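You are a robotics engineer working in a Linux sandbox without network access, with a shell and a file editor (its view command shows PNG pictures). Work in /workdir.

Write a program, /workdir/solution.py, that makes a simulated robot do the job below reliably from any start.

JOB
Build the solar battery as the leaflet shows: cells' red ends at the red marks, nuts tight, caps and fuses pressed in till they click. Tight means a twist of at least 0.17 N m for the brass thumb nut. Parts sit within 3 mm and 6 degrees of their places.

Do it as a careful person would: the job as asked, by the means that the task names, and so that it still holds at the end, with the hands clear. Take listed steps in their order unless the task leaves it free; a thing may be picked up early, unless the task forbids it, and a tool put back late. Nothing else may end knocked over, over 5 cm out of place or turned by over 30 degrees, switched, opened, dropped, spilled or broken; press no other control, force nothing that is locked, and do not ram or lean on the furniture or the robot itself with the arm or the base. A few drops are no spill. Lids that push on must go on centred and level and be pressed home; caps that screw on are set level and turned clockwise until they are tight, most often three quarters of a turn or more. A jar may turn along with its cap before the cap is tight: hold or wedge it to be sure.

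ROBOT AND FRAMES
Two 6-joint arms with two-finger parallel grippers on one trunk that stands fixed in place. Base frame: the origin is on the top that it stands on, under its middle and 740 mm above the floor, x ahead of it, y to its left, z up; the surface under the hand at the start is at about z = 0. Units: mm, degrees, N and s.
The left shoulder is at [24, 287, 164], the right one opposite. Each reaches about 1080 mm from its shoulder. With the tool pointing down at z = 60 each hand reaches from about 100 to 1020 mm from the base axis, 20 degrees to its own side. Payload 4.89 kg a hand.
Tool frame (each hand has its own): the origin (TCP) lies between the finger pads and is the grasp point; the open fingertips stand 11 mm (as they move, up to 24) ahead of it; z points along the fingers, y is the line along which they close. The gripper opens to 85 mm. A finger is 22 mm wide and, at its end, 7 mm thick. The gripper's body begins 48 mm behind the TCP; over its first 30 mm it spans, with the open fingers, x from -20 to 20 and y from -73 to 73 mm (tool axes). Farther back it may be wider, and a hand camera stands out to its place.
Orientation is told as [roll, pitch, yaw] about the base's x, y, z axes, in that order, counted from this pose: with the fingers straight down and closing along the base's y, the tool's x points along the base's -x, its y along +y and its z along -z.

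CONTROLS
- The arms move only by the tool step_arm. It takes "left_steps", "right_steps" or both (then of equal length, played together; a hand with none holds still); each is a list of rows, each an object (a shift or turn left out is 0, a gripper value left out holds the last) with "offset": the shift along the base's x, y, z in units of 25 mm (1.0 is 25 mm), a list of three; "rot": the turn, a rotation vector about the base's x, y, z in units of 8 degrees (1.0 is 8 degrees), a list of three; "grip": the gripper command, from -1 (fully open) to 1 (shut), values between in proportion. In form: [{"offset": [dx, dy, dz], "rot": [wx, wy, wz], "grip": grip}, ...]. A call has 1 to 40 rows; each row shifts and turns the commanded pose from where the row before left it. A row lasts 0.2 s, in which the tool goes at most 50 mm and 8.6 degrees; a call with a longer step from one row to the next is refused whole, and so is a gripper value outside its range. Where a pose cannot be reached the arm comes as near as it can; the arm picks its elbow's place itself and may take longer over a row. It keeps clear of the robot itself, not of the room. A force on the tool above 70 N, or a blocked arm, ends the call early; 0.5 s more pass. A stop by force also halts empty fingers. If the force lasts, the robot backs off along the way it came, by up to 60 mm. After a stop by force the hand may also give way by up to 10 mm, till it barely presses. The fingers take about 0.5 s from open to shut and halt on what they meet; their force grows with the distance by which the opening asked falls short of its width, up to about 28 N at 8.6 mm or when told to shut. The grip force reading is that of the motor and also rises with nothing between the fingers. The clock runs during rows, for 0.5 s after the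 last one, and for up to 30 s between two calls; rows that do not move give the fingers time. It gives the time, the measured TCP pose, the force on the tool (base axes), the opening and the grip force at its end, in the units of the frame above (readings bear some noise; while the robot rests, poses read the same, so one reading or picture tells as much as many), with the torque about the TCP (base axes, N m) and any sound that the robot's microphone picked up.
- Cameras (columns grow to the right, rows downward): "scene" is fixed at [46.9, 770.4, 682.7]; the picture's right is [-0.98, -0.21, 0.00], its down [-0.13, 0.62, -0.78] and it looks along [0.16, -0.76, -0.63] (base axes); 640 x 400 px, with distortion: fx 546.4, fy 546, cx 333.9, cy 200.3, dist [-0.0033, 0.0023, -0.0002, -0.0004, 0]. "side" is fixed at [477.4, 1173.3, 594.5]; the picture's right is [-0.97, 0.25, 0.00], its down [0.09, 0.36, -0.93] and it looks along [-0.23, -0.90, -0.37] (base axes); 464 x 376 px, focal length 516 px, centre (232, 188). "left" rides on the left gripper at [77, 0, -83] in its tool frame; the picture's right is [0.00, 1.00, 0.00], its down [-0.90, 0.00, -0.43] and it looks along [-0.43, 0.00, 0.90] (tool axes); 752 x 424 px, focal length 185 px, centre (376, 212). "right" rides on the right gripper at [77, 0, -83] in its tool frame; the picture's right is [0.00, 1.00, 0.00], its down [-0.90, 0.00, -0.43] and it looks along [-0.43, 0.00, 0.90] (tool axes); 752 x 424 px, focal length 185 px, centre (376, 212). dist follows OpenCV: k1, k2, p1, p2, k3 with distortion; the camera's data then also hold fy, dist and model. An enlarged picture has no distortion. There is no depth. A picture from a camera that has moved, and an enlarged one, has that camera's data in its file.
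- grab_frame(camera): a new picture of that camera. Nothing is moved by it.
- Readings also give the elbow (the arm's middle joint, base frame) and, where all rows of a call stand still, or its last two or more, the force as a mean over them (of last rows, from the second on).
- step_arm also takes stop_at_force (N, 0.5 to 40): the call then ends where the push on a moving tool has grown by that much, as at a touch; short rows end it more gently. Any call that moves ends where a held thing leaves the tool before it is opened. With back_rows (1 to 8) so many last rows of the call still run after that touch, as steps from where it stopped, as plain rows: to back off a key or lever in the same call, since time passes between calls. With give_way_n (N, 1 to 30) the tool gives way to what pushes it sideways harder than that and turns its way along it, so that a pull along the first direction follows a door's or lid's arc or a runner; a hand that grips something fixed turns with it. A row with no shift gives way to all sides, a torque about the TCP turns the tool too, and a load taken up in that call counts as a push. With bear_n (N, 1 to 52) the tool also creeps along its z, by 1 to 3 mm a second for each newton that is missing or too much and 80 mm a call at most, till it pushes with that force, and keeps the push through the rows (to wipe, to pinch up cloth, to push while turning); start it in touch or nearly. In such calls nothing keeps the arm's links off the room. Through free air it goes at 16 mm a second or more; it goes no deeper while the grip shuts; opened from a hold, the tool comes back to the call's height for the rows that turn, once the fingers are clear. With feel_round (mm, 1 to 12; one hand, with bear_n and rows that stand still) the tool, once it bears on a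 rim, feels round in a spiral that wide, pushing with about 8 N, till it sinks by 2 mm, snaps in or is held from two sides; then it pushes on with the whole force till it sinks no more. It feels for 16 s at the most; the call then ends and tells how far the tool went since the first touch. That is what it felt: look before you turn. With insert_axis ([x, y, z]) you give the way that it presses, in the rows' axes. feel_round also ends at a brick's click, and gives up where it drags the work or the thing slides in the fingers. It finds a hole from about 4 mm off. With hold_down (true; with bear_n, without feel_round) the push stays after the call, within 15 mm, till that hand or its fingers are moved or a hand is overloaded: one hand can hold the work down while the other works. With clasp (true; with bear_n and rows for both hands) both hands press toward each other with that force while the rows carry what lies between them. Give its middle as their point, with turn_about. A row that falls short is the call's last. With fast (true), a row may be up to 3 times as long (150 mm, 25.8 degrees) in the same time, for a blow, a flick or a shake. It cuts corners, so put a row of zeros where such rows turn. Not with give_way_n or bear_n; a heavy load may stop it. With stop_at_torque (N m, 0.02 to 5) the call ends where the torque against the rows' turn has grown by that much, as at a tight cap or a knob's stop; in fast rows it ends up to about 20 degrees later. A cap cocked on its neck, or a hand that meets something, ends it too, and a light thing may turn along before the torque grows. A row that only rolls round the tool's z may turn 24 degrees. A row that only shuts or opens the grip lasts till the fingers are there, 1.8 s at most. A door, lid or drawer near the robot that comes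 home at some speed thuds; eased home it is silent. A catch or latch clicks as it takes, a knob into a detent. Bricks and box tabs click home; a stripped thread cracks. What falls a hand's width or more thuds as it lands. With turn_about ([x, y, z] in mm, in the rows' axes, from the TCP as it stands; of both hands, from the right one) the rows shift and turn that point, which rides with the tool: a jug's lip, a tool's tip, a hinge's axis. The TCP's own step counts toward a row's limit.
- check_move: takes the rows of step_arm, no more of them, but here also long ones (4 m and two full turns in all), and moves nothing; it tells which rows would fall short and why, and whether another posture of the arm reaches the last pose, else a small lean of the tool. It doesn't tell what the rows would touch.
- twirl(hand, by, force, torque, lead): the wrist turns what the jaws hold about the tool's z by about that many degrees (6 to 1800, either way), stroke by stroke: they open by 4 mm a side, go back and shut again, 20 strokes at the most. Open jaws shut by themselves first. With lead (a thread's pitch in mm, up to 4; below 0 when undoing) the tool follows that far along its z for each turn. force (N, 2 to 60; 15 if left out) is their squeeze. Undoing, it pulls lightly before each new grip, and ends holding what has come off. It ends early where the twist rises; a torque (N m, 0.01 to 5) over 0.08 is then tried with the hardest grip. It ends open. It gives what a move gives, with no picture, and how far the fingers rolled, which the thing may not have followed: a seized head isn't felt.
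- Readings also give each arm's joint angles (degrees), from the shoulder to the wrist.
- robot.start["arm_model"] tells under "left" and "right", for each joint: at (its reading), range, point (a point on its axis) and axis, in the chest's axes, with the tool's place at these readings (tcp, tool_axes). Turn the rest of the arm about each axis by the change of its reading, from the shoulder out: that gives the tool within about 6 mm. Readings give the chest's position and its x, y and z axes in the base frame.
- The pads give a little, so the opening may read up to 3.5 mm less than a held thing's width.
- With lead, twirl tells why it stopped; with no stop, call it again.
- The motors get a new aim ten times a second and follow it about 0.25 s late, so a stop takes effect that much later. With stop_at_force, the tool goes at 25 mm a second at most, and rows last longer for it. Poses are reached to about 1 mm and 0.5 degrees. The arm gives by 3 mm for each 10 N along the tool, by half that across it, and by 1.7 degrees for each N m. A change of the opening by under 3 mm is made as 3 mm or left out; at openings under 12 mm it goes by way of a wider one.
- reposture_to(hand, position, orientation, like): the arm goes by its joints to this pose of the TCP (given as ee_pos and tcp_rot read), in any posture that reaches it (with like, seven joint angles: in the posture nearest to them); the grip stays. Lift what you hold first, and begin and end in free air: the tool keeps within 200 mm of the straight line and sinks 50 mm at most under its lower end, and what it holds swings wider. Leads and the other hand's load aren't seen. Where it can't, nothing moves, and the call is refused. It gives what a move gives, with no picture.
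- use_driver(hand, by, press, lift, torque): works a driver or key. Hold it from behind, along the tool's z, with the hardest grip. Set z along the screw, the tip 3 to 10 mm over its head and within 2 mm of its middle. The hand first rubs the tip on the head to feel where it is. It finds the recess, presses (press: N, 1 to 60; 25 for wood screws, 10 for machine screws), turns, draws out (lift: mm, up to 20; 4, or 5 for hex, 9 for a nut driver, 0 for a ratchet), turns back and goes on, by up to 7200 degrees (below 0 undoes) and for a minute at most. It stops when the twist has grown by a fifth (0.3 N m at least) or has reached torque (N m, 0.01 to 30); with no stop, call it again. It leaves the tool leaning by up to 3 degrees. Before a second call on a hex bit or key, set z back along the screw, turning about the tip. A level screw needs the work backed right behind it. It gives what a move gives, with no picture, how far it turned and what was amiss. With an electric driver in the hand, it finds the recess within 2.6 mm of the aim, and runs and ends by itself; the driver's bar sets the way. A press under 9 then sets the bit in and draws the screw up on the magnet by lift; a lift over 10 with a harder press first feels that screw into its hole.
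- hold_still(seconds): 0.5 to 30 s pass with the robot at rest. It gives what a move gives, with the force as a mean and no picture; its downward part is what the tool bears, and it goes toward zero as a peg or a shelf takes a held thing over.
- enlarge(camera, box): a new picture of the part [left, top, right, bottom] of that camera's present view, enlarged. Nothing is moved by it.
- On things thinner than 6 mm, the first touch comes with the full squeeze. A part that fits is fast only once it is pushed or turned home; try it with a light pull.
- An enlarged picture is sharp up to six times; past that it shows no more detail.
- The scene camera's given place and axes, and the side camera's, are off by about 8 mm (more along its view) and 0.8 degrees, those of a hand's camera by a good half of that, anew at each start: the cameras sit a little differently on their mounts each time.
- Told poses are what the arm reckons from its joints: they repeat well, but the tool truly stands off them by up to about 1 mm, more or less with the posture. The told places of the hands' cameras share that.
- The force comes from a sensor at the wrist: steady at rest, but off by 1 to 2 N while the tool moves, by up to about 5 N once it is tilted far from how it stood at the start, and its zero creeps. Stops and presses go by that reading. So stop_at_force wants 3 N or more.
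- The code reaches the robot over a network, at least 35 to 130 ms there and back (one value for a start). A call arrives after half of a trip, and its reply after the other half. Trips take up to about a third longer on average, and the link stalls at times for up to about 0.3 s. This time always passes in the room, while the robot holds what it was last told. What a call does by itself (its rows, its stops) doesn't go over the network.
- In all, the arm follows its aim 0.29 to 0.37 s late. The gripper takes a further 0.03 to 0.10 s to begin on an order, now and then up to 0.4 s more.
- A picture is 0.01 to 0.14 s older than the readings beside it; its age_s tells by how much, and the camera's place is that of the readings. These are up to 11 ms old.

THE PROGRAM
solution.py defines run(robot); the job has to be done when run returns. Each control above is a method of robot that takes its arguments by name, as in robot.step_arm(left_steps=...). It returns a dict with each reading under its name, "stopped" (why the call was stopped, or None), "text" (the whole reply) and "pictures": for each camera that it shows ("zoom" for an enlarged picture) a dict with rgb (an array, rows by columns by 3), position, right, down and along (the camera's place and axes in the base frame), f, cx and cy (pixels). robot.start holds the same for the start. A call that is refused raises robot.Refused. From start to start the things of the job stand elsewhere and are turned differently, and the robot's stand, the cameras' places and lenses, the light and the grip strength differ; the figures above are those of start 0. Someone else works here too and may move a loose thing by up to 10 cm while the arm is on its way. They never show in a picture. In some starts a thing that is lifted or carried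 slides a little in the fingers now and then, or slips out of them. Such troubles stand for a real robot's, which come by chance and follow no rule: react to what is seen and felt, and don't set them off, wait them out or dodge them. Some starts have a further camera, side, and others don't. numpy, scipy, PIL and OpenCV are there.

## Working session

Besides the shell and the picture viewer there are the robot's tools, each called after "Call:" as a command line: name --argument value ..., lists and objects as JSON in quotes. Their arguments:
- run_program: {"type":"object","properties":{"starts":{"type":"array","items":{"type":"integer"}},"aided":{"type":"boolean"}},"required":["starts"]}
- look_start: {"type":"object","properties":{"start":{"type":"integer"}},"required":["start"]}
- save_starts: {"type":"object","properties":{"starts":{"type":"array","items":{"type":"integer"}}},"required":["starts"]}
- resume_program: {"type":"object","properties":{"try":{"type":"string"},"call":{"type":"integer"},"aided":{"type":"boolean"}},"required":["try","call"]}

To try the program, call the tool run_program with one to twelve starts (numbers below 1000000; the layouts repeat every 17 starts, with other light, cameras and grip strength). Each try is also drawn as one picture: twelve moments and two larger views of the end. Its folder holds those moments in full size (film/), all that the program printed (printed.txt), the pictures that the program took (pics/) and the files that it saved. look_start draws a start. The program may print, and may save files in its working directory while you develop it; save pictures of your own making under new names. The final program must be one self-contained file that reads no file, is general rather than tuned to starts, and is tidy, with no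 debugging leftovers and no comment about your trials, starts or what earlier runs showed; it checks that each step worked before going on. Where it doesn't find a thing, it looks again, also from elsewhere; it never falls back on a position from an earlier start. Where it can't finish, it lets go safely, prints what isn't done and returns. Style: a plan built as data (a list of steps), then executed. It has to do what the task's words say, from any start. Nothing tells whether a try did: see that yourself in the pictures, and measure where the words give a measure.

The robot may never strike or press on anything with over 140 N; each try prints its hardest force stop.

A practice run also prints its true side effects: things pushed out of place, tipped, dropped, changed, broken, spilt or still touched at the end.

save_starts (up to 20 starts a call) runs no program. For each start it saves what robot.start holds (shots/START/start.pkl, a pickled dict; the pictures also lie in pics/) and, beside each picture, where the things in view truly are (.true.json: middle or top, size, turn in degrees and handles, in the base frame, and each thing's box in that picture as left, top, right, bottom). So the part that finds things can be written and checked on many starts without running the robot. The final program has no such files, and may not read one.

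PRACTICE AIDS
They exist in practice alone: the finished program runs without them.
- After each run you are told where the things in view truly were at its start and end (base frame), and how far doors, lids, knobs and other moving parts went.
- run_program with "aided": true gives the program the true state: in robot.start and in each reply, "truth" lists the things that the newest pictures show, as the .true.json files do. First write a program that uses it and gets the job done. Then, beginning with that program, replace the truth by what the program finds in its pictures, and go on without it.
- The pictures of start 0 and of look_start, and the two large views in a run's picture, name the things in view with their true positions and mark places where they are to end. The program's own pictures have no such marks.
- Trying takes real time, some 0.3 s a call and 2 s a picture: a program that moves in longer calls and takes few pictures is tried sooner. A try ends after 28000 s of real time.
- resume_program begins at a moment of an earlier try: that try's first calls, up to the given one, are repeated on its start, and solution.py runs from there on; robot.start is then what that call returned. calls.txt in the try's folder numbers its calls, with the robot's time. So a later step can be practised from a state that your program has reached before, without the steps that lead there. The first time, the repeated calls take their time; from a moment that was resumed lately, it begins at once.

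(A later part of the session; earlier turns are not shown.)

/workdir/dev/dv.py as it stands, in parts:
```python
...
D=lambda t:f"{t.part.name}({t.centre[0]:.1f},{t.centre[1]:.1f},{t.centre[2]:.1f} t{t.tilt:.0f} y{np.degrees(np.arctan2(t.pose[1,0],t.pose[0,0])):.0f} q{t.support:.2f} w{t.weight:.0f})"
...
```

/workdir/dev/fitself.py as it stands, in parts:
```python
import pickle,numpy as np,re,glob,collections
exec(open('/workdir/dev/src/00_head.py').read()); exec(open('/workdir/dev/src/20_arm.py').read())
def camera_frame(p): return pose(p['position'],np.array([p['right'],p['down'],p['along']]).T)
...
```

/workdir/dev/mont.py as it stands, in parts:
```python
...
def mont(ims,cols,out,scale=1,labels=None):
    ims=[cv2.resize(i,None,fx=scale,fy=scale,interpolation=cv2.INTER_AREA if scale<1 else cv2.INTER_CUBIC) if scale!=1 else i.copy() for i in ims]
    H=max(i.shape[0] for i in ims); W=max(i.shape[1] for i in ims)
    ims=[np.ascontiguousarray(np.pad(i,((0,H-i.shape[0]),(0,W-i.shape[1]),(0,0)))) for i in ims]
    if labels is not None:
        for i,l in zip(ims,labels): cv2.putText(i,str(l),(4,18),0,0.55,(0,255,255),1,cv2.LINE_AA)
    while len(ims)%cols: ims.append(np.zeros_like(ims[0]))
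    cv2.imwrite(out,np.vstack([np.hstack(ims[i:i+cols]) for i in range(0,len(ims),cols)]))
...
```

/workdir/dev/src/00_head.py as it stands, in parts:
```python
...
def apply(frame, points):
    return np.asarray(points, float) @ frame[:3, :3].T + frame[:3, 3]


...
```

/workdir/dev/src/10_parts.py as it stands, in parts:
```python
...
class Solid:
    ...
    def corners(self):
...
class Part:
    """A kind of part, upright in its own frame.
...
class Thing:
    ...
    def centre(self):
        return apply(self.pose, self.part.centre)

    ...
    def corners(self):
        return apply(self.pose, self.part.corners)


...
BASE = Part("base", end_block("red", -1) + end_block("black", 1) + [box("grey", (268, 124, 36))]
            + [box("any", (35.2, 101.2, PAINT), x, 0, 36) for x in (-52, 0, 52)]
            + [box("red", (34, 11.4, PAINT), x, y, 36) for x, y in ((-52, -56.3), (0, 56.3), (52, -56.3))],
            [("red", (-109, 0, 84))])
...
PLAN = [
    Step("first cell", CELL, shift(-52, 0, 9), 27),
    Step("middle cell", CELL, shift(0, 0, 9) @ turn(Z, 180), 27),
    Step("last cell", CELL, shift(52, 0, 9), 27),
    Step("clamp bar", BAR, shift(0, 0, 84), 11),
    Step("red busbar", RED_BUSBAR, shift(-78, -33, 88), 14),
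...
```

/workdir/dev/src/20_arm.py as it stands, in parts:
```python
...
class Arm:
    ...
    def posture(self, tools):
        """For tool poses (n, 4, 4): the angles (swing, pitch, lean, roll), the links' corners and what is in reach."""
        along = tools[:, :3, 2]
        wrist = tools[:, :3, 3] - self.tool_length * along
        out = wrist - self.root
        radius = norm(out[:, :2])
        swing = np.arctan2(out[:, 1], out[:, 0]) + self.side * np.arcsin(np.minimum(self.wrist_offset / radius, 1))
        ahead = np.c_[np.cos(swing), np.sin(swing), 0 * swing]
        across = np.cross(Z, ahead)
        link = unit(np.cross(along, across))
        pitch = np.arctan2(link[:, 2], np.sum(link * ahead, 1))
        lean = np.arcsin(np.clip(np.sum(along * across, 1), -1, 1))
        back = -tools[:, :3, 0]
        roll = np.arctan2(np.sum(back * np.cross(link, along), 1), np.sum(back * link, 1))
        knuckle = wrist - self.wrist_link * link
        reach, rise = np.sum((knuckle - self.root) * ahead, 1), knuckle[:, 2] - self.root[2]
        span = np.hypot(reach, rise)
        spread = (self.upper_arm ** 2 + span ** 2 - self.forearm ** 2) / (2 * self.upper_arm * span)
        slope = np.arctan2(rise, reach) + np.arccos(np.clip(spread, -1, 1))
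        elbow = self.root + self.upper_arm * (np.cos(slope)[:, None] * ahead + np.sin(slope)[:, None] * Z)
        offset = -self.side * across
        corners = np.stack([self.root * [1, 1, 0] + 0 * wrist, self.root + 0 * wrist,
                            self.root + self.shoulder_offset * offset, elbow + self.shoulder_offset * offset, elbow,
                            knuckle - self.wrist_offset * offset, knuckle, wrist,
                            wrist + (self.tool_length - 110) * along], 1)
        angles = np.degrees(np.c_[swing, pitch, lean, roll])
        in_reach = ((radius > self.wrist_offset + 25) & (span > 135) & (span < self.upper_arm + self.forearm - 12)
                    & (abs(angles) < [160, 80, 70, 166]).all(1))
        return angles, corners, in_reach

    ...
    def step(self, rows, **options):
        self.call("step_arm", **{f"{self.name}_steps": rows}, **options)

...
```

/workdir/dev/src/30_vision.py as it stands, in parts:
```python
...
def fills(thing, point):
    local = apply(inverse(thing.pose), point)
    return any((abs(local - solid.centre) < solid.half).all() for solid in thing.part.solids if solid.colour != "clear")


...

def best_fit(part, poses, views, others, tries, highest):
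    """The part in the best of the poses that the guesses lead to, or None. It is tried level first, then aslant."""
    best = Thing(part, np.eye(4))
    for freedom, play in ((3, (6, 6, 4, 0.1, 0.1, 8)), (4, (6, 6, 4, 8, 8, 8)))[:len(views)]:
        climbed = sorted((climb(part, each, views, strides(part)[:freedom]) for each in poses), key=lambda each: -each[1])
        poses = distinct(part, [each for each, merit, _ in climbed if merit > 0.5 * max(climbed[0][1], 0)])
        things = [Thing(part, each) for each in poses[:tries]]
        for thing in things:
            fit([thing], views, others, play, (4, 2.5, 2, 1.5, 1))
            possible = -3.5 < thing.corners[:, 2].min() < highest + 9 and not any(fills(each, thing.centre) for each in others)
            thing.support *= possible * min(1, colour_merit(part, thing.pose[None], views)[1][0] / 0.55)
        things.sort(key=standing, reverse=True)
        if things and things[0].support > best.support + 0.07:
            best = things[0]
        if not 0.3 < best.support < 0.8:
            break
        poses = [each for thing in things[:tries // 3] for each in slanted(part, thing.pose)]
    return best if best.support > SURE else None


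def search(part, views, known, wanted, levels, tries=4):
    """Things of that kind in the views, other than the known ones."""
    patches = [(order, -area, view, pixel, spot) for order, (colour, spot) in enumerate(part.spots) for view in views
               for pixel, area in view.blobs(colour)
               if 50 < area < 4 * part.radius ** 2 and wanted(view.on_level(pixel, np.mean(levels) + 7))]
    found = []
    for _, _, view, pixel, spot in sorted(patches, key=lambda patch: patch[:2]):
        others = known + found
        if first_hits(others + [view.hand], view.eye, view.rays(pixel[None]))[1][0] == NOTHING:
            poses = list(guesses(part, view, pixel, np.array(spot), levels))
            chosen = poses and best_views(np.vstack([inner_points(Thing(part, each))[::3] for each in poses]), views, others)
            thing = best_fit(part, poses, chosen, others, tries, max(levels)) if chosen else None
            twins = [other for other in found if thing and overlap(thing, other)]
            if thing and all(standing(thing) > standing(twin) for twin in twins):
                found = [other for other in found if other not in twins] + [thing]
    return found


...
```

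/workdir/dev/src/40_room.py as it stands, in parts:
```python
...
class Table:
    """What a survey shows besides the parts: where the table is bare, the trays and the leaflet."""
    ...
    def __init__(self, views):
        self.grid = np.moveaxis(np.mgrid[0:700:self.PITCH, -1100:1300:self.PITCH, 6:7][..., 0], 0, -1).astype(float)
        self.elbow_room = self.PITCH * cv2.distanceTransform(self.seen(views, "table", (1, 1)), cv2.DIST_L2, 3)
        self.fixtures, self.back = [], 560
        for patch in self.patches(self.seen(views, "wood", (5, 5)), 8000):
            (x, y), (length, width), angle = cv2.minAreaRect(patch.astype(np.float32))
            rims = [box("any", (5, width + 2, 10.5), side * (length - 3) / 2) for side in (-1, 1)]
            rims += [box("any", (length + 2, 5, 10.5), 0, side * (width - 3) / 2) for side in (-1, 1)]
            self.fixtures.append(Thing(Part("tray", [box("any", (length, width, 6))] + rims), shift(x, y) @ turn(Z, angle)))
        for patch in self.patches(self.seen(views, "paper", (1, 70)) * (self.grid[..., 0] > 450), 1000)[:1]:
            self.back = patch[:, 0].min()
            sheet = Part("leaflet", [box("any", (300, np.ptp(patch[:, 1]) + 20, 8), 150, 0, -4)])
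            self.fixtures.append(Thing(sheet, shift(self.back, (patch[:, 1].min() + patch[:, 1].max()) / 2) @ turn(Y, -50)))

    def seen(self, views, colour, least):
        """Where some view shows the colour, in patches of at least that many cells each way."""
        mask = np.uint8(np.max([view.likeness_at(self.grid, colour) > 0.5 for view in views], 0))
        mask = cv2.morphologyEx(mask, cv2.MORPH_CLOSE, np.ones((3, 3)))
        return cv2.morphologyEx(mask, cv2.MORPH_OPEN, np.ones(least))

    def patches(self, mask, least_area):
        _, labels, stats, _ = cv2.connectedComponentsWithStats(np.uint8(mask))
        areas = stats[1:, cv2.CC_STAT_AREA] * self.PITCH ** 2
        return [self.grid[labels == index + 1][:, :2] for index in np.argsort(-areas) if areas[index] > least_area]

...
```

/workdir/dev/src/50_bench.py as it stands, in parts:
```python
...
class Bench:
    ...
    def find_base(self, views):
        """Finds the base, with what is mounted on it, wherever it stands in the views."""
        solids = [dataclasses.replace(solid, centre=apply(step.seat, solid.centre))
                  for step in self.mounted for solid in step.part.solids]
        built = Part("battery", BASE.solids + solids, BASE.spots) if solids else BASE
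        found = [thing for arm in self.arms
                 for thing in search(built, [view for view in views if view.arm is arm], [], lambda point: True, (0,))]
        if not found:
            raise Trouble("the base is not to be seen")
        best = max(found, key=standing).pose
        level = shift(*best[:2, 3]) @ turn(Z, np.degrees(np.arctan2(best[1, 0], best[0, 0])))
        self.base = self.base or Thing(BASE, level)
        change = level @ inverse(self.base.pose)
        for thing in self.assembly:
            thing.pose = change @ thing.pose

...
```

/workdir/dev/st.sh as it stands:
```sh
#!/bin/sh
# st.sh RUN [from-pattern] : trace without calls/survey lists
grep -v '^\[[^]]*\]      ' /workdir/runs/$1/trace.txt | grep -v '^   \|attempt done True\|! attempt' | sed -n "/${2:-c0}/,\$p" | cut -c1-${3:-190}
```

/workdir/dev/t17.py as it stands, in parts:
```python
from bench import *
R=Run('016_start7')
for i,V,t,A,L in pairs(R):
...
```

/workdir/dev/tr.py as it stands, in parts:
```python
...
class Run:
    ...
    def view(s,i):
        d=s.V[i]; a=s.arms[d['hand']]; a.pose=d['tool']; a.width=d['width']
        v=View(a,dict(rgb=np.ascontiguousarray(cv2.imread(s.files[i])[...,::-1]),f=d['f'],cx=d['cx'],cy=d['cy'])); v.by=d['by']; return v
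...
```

View /workdir/view/m.png

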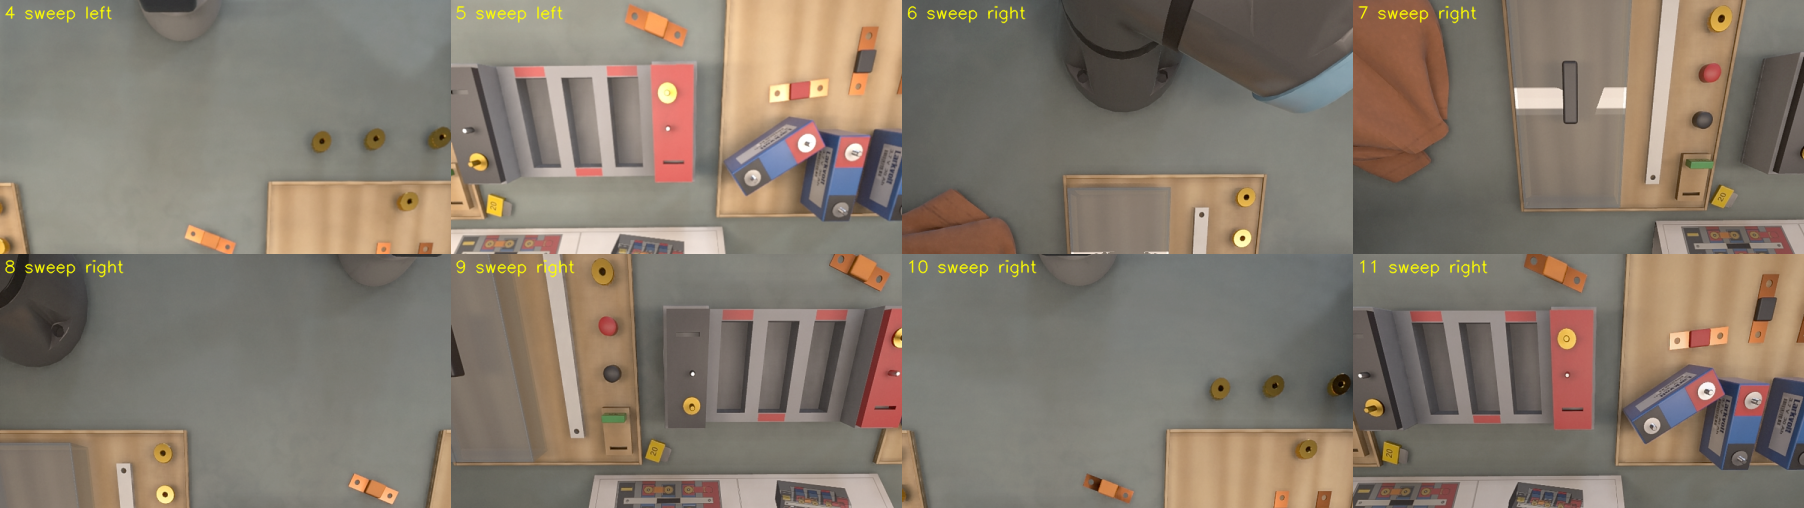

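```bash
cd /workdir/dev; cat > t23.py <<'EOF'
from tr import *
for name,rngs in (('017_start12',(range(0,12),range(12,24),range(100,112))),('017_start2',(None,)),('017_start4',(None,)),('017_start5',(None,)),('016_start1',(None,)),('016_start7',(None,)),('016_start11',(None,)),('016_start13',(None,)),('016_start16',(None,))):
  R=Run(name)
  for rng in rngs:
    rng=rng or range(next(i for i,v in enumerate(R.V) if v['by']!='sweep'))
    for h in ('left','right'): R.arms[h].mount=R.V[rng[0]]['world']['mounts'][h]
    V=[R.view(i) for i in rng]; t=time.time()
    w=R.V[rng[0]]['world']; solids=[dataclasses.replace(s,centre=apply(st.seat,s.centre)) for st in PLAN[:len(w['mounted'])] for s in st.part.solids]
    built=Part('b',BASE.solids+solids,BASE.spots)
    F=sorted([t for v in V for t in search(built,[v],[],lambda p:True,(0,))],key=standing,reverse=True)
    print(name,f'{time.time()-t:.1f}s',R.E[-1][1]['base'][:2,3].round(),' '.join(D(t) for t in F[:4]))
EOF
python3 t23.py
```

```text
017_start12 0.8s [390. -60.] 
017_start12 1.2s [390. -60.] 
017_start12 1.5s [390. -60.] 
017_start2 0.8s [337. -75.] b(334.4,-76.3,50.6 t0 y1 q0.73 w157) b(336.1,-76.7,50.2 t0 y1 q0.74 w131)
017_start4 0.7s [428. -39.] b(428.5,-36.2,48.1 t0 y87 q0.87 w317)
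017_start5 0.8s [400.  54.] b(388.4,60.3,59.2 t0 y-90 q0.82 w222)
016_start1 0.8s [374. 370.] b(374.3,368.3,55.8 t0 y156 q0.88 w280) b(374.6,369.0,56.6 t0 y156 q0.88 w260) b(366.7,371.7,57.6 t0 y155 q0.81 w169)
016_start7 0.5s [395. 256.] b(401.0,255.6,50.5 t0 y-92 q0.83 w338) b(399.9,255.9,48.8 t0 y-92 q0.84 w214)
016_start11 0.8s [390. -60.] 
016_start13 0.8s [311. -84.] b(309.0,-88.1,55.6 t0 y-9 q0.88 w183) b(308.7,-89.1,57.2 t0 y-9 q0.80 w154) b(310.1,-82.1,54.6 t0 y-8 q0.79 w160) b(310.6,-82.3,53.0 t0 y-9 q0.81 w92)
016_start16 1.6s [328. -50.] b(330.1,-52.3,53.6 t0 y93 q0.88 w269) b(325.1,-47.2,54.9 t0 y92 q0.86 w250) b(328.0,-52.1,55.8 t0 y93 q0.90 w214) b(328.4,-52.9,56.5 t0 y90 q0.46 w123)
```

```bash
cd /workdir/dev; python3 - <<'EOF'
import re
def sub(f,a,b,n=1):
    s=open(f).read(); assert s.count(a)>=1,(f,a); open(f,'w').write(s.replace(a,b) if n==0 else s.replace(a,b,n))
sub('src/30_vision.py','def best_fit(part, poses, views, others, tries, highest):','def best_fit(part, poses, views, others, tries, levels):')
sub('src/30_vision.py','''            possible = -3.5 < thing.corners[:, 2].min() < highest + 9 and not any(fills(each, thing.centre) for each in others)
''','''            possible = (min(levels) - 6.5 < thing.corners[:, 2].min() < max(levels) + 9
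                        and not any(fills(each, thing.centre) for each in others))
''')
sub('src/30_vision.py','tries, max(levels)) if chosen','tries, levels) if chosen')
sub('src/50_bench.py','''        found = [thing for arm in self.arms
                 for thing in search(built, [view for view in views if view.arm is arm], [], lambda point: True, (0,))]
''','''        groups = [[view for view in views if view.arm is arm] for arm in self.arms] + [[view] for view in views]
        found = [thing for group in groups for thing in search(built, group, [], lambda point: True, (-6, 4))]
''')
sub('src/20_arm.py','span > 135','span > 155')
EOF
cat > ed.py <<'EOF'
def sub(f,a,b,n=1):
    f='/workdir/dev/src/'+f if '/' not in f else f
    s=open(f).read(); assert s.count(a)>=1,(f,a); assert n==0 or s.count(a)==1,('many',a); open(f,'w').write(s.replace(a,b))
EOF
sed -i 's/F=sorted(\[t for v in V for t in search(built,\[v\],\[\],lambda p:True,(0,))\]/F=sorted([t for g in [[v for v in V if v.arm.name==h] for h in ("left","right")]+[[v] for v in V] for t in search(built,g,[],lambda p:True,(-6,4))]/' t23.py; python3 t23.py | cut -c1-230
```

```text
017_start12 2.3s [390. -60.] b(388.3,-61.5,45.1 t0 y-90 q0.84 w642) b(388.5,-61.0,46.7 t0 y-90 q0.89 w331) b(396.6,-58.5,46.8 t0 y-90 q0.85 w336) b(396.6,-58.5,46.8 t0 y-90 q0.85 w336)
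017_start12 5.4s [390. -60.] b(388.7,-62.2,44.8 t0 y-90 q0.75 w968) b(388.9,-61.2,41.8 t0 y-90 q0.85 w350) b(388.6,-61.9,45.3 t0 y-90 q0.81 w363) b(396.8,-57.3,45.2 t0 y-90 q0.76 w389)
017_start12 4.2s [390. -60.] 
017_start2 4.4s [337. -75.] b(336.1,-77.3,51.7 t0 y0 q0.72 w498) b(335.6,-76.8,46.5 t0 y-0 q0.78 w342) b(334.4,-76.2,50.4 t0 y1 q0.72 w157) b(336.1,-76.7,50.3 t0 y1 q0.74 w131)
017_start4 4.0s [428. -39.] b(424.8,-36.0,62.8 t0 y86 q0.88 w325) b(427.6,-36.2,62.9 t0 y86 q0.70 w613) b(428.5,-36.2,48.0 t0 y87 q0.87 w317) b(428.5,-36.2,48.0 t0 y87 q0.87 w317)
017_start5 3.6s [400.  54.] b(401.2,61.8,42.6 t0 y-90 q0.78 w567) b(400.8,61.4,44.6 t0 y-90 q0.83 w338) b(401.7,61.2,41.0 t0 y-90 q0.85 w235) b(388.4,60.4,59.3 t0 y-90 q0.82 w222)
016_start1 2.8s [374. 370.] b(374.5,368.5,55.8 t0 y156 q0.85 w539) b(374.3,368.4,55.7 t0 y156 q0.88 w280) b(374.6,369.1,56.7 t0 y156 q0.88 w260) b(366.7,371.6,57.8 t0 y155 q0.81 w169)
016_start7 2.2s [395. 256.] b(400.7,255.5,48.7 t0 y-91 q0.75 w552) b(401.0,255.6,50.4 t0 y-92 q0.83 w338) b(399.9,256.0,48.9 t0 y-92 q0.84 w214)
016_start11 2.5s [390. -60.] b(390.5,-62.2,46.7 t0 y-90 q0.81 w518) b(390.5,-62.1,46.8 t0 y-90 q0.82 w338) b(391.0,-63.6,44.4 t0 y-90 q0.80 w179)
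016_start13 4.9s [311. -84.] b(308.9,-89.2,56.9 t0 y-9 q0.74 w505) b(310.1,-82.8,52.9 t0 y-9 q0.73 w416) b(308.9,-88.0,55.5 t0 y-9 q0.88 w183) b(310.1,-82.1,54.6 t0 y-8 q0.79 w160)
016_start16 6.4s [328. -50.] b(328.9,-51.9,55.5 t0 y93 q0.72 w597) b(330.1,-52.3,53.6 t0 y93 q0.88 w269) b(325.8,-47.5,55.1 t0 y92 q0.74 w380) b(325.1,-47.2,54.8 t0 y92 q0.86 w250)
```

```bash
cd /workdir/dev; sed -i 's/dataclasses.replace(s,centre=apply(st.seat,s.centre))/dataclasses.replace(s,colour="any",centre=apply(st.seat,s.centre))/' t23.py; sed -i "s/^for name,rngs in .*/for name,rngs in (('017_start12',(range(100,112),range(112,124))),('017_start2',(range(141,153),range(157,169),range(173,185)))):/" t23.py; python3 t23.py | cut -c1-230; python3 tr.py 017_start12 105,109,111 3 0.8 x
```

```text
017_start12 6.6s [390. -60.] b(390.1,-59.5,50.5 t0 y-90 q0.74 w1113) b(390.3,-59.9,51.4 t0 y-90 q0.69 w712) b(390.2,-59.2,49.8 t0 y-90 q0.76 w408) b(389.8,-59.9,49.9 t0 y-90 q0.76 w387)
017_start12 3.0s [390. -60.] b(390.2,-59.8,50.1 t0 y-90 q0.79 w748) b(390.1,-59.8,49.8 t0 y-90 q0.80 w389) b(390.4,-59.7,50.1 t0 y-90 q0.81 w355) b(390.5,-59.7,50.4 t0 y-90 q0.76 w390)
017_start2 7.1s [337. -75.] b(337.8,-74.3,54.5 t0 y0 q0.72 w570) b(337.5,-74.4,56.6 t0 y0 q0.65 w593) b(337.9,-74.5,55.2 t0 y0 q0.74 w284) b(338.1,-74.0,55.7 t0 y0 q0.72 w290)
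017_start2 7.2s [337. -75.] b(337.8,-74.3,54.7 t0 y-0 q0.71 w693) b(337.4,-75.0,54.8 t0 y0 q0.71 w511) b(337.3,-74.6,54.6 t0 y0 q0.73 w403) b(338.0,-75.2,55.4 t0 y0 q0.72 w217)
017_start2 8.5s [337. -75.] b(337.2,-74.6,55.1 t0 y0 q0.72 w987) b(337.4,-74.3,55.3 t0 y0 q0.70 w602) b(337.1,-74.5,55.0 t0 y0 q0.78 w444) b(337.7,-74.5,54.9 t0 y0 q0.69 w317)
```

View /workdir/view/m.png

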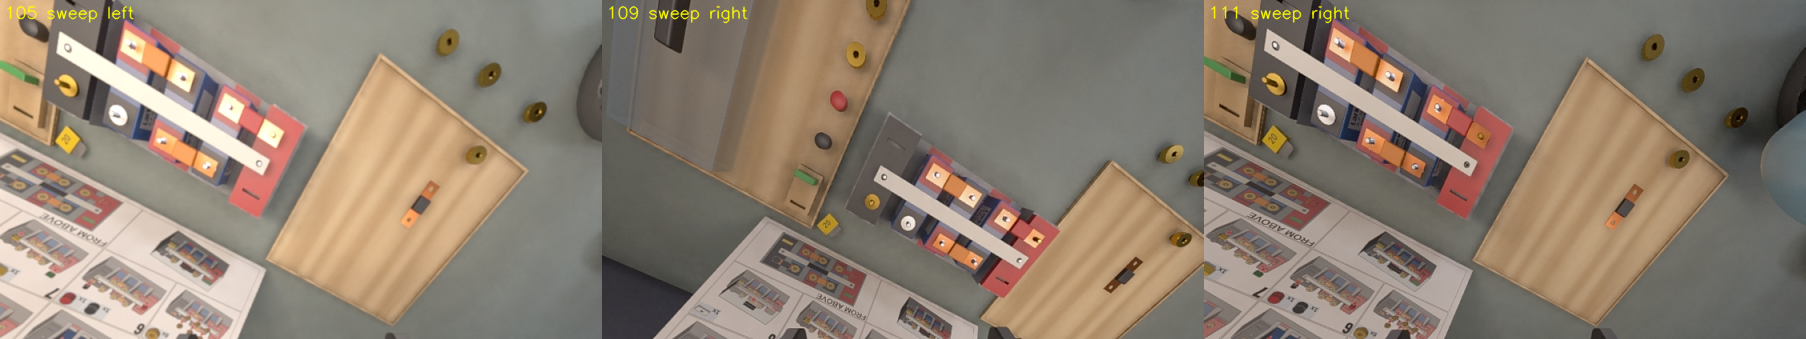

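```bash
cd /workdir/dev; python3 - <<'EOF'
from ed import sub
sub('50_bench.py','dataclasses.replace(solid, centre=apply(step.seat, solid.centre))','dataclasses.replace(solid, colour="any", centre=apply(step.seat, solid.centre))')
EOF
cat > t24.py <<'EOF'
from tr import *
ims=[]
for name,rngs in (('017_start12',(range(0,12),range(12,24),range(24,36))),('017_start2',(None,)),('017_start4',(None,)),('017_start5',(None,)),('016_start1',(None,)),('016_start7',(None,)),('016_start11',(None,)),('016_start13',(None,)),('016_start16',(None,))):
  R=Run(name)
  for rng in rngs:
    rng=rng or range(next(i for i,v in enumerate(R.V) if v['by']!='sweep'))
    V=[R.view(i) for i in rng]; T=Table(V)
    print(name,T.back,[(f.part.name,f.centre.round().tolist(),np.ptp(f.corners,axis=0).round().tolist()) for f in T.fixtures])
    if name=='017_start12': ims.append(np.dstack([T.seen(V,c,l)*255 for c,l in(('paper',(1,70)),('paper',(1,1)),('wood',(5,5)))]).astype(np.uint8)[:,130:480])
mont(ims,3,'/workdir/view/m.png',1.5)
EOF
python3 t24.py
```

```text
017_start12 540.0 [('tray', [366.0, 244.0, 5.0], [310.0, 274.0, 10.0]), ('tray', [366.0, -302.0, 5.0], [310.0, 150.0, 10.0]), ('leaflet', [636.0, -84.0, 115.0], [199.0, 444.0, 235.0])]
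017_start12 576.0 [('tray', [366.0, 244.0, 5.0], [310.0, 274.0, 10.0]), ('tray', [366.0, -304.0, 5.0], [310.0, 146.0, 10.0]), ('leaflet', [672.0, -106.0, 115.0], [199.0, 528.0, 235.0])]
017_start12 608.0 [('tray', [366.0, 244.0, 5.0], [310.0, 274.0, 10.0]), ('tray', [366.0, -310.0, 5.0], [319.0, 175.0, 10.0]), ('leaflet', [704.0, -64.0, 115.0], [199.0, 492.0, 235.0])]
017_start2 548.0 [('tray', [366.0, 244.0, 5.0], [310.0, 274.0, 10.0]), ('tray', [366.0, -302.0, 5.0], [310.0, 150.0, 10.0]), ('leaflet', [644.0, -120.0, 115.0], [199.0, 444.0, 235.0])]
017_start4 540.0 [('tray', [366.0, 246.0, 5.0], [310.0, 270.0, 10.0]), ('tray', [366.0, -302.0, 5.0], [310.0, 150.0, 10.0]), ('leaflet', [636.0, -58.0, 115.0], [199.0, 448.0, 235.0])]
017_start5 536.0 [('tray', [364.0, 346.0, 5.0], [314.0, 270.0, 10.0]), ('tray', [366.0, -202.0, 5.0], [310.0, 150.0, 10.0]), ('leaflet', [632.0, 54.0, 115.0], [199.0, 464.0, 235.0])]
016_start1 540.0 [('tray', [366.0, 644.0, 5.0], [310.0, 274.0, 10.0]), ('tray', [366.0, 96.0, 5.0], [318.0, 163.0, 10.0]), ('leaflet', [636.0, 332.0, 115.0], [199.0, 444.0, 235.0])]
016_start7 540.0 [('tray', [366.0, 544.0, 5.0], [310.0, 274.0, 10.0]), ('tray', [366.0, -4.0, 5.0], [310.0, 146.0, 10.0]), ('leaflet', [636.0, 242.0, 115.0], [199.0, 448.0, 235.0])]
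016_start11 544.0 [('tray', [366.0, 246.0, 5.0], [310.0, 270.0, 10.0]), ('tray', [364.0, -298.0, 5.0], [314.0, 142.0, 10.0]), ('leaflet', [640.0, -44.0, 115.0], [199.0, 444.0, 235.0])]
016_start13 544.0 [('tray', [366.0, 244.0, 5.0], [310.0, 274.0, 10.0]), ('tray', [366.0, -300.0, 5.0], [310.0, 146.0, 10.0]), ('leaflet', [640.0, -18.0, 115.0], [199.0, 448.0, 235.0])]
016_start16 540.0 [('tray', [366.0, 246.0, 5.0], [310.0, 270.0, 10.0]), ('tray', [366.0, -306.0, 5.0], [310.0, 158.0, 10.0]), ('leaflet', [636.0, -58.0, 115.0], [199.0, 448.0, 235.0])]
```

View /workdir/view/m.png

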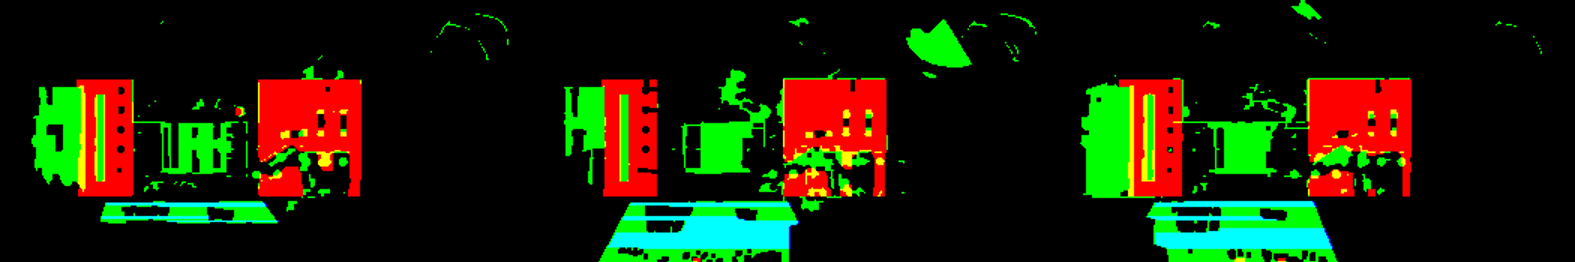

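```bash
cd /workdir/dev; python3 - <<'EOF'
from ed import sub
sub('40_room.py','''        for patch in self.patches(self.seen(views, "paper", (1, 70)) * (self.grid[..., 0] > 450), 1000)[:1]:
''','''        strips = self.patches(self.seen(views, "paper", (1, 70)) * (self.grid[..., 0] > 450), 1000)
        for patch in sorted(strips, key=lambda strip: strip[:, 0].min())[:1]:
''')
EOF
for r in 017_start5 017_start4; do echo $r; ./st.sh $r c0 200 | grep '==\|line_up\|!' | sed 's/.*== //; s/.*inhand/   /; s/tool.*//' | tr '\n' ' ' | sed 's/ \([a-z]\{3,\} \)\(cell\|bar\|busbar\|orange\|cap\|[0-9]\)/\n\1\2/g' | cut -c1-200 | head -24; done; cat ins.py | head -30
```

```text
017_start5
first cell     [0.4,-0.1,-0.3,-0.4,0.2,-0.] 0.71 
middle cell [c82 v33]   ! line_up the left hand was stopped on its way
middle cell     [-0.,-0.1,-0.3,-0.4,0.,-0.1] 0.71 
last cell     [-0.6,-0.1,0.2,-0.3,-0.4,0.1] 0.77 
clamp bar     [-0.5,0.,-0.8,0.,0.4,0.] 0.70 
red busbar [c155 v54]   ! line_up the left hand was stopped on its way
red busbar     [0.4,-0.3,0.2,-0.,-0.7,-0.1] 0.61 
first orange busbar     [-0.1,-0.4,0.1,-0.1,-0.6,-0.2] 0.72 
second orange busbar     [0.1,0.,0.2,-0.,-0.9,0.1] 0.65 
black busbar     [0.3,-0.5,-0.1,-0.,0.,0.2] 0.65 
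nut 1     [-0.2,-0.3,-0.3,-0.1,-2.1,-0.] 0.53 
nut 2
nut 2     [0.2,-0.3,-0.,-0.2,-0.7,-0.] 0.68 
nut 3 [c318 v96]   ! line_up the left hand was stopped on its way
nut 3     [-0.2,-0.3,0.3,-0.1,-0.5,-0.] 0.65      [0.9,-0.1,0.5,0.,0.1,0.] 0.58 
nut 4     [-0.,-0.3,-0.1,-0.2,-1.7,-0.] 0.58 
nut 5
nut 5     [-0.4,-0.2,0.4,-0.2,-0.9,-0.] 0.67 
nut 6 [c426 v120]   ! choose the thumb nut can't be reached
nut 6 [c430 v122]   ! choose the thumb nut can't be reached
nut 6 [c434 v124]   ! choose the thumb nut can't be reached
nut 6 [c438 v126]   ! choose the thumb nut can't be reached
nut 6 [c442 v128]   ! choose the thumb nut can't be reached
nut 6 [c446 v130]   ! choose the thumb nut can't be reached
017_start4
first cell     [0.2,0.,0.2,-0.1,0.,0.2] 0.78 
middle cell     [0.7,0.,-0.2,-0.1,0.1,0.1] 0.85 
last cell     [0.1,0.1,-0.2,0.,0.1,0.2] 0.73 
clamp bar     [-0.3,0.2,-0.4,0.,0.4,-0.] 0.83 
red busbar     [0.1,-0.1,-0.3,-0.,0.1,0.1] 0.64 
first orange busbar     [0.3,-0.,-0.2,-0.,0.5,-0.1] 0.73 
second orange busbar     [0.2,0.1,-0.7,0.,-0.1,-0.1] 0.74 
black busbar     [-0.,-0.,-0.2,-0.,0.3,-0.] 0.59 
nut 1 [c222 v74]   ! pick the right hand met something on its way down
nut 1     [-0.3,0.1,-0.1,0.1,-1.,0.] 0.66 
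nut 2
nut 2 [c273 v86]   ! pick the thumb nut has been moved
nut 2
nut 2     [-0.2,0.1,-0.1,-0.,-0.7,-0.] 0.59 
nut 3     [0.,-0.1,-0.7,-0.,-1.7,-0.] 0.65 
nut 4     [0.4,-0.1,-0.6,-0.1,-1.5,-0.] 0.60 
nut 5     [0.5,0.1,-0.3,0.1,-2.5,0.] 0.74      [-0.6,-0.1,-0.2,-0.1,-3.4,-0.] 0.57 
nut 6     [0.2,-0.,-0.4,-0.1,-0.2,-0.] 0.72      [-0.1,-0.,-0.,-0.1,-0.7,-0.] 0.72 
red cap     [-0.7,0.,0.8,0.1,-0.1,-0.] 0.81 
black cap     [-2.1,0.2,2.,0.,-2.3,0.] 0.92  green fuse [c501 v139]   ! choose the green fuse can't be reached green fuse [c505 v141]   ! choose the green fuse can't be reached green fuse [c509 v143] 
"""ins.py RUN.. : per step, heights above seat at which guarded insertions stopped, twirl results"""
import re,sys
for n in sys.argv[1:]:
    print(n); out='';state=None
    for l in open(f'/workdir/runs/{n}/trace.txt'):
        if '== ' in l:
            if out and '|' in out: print(out)
            out='  '+l.split('== ')[1].strip()+':'; state=None
        elif 'line_up base' in l:
            tool=[float(x) for x in re.search(r'tool \[(.*)\]',l)[1].split(',')]; ih=re.search(r'inhand \[(.*?)\]',l)[1].split(','); state='in'; out+=f' |ih({ih[0]},{ih[2]},{ih[4]})'
        elif state and re.search(r'\]      [lr] ',l):
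            p=[float(x) for x in re.search(r' \[([-\d.,]+)\]',l)[1].split(',')]; w=float(re.search(r' w ([\d.]+)',l)[1])
            if 'twirl' in l: out+=f' T{p[2]:.1f}'+('!' if 'twist' in l else '')
            elif 'bear_n' in l: out+=f' B{p[2]-tool[2]:.1f}'+('snap' if 'snap' in l else '')
            elif 'stop_at_force' in l: out+=f' {p[2]-tool[2]:.1f}'+('*' if 'FORCE' in l else '')
        elif '   check' in l: out+=' chk'+re.search(r'check (\[.*?\] [\d.]+)',l)[1]
        elif '! attempt' in l: out+=' !'+l.split('! attempt')[1].strip()
    if '|' in out: print(out)
```

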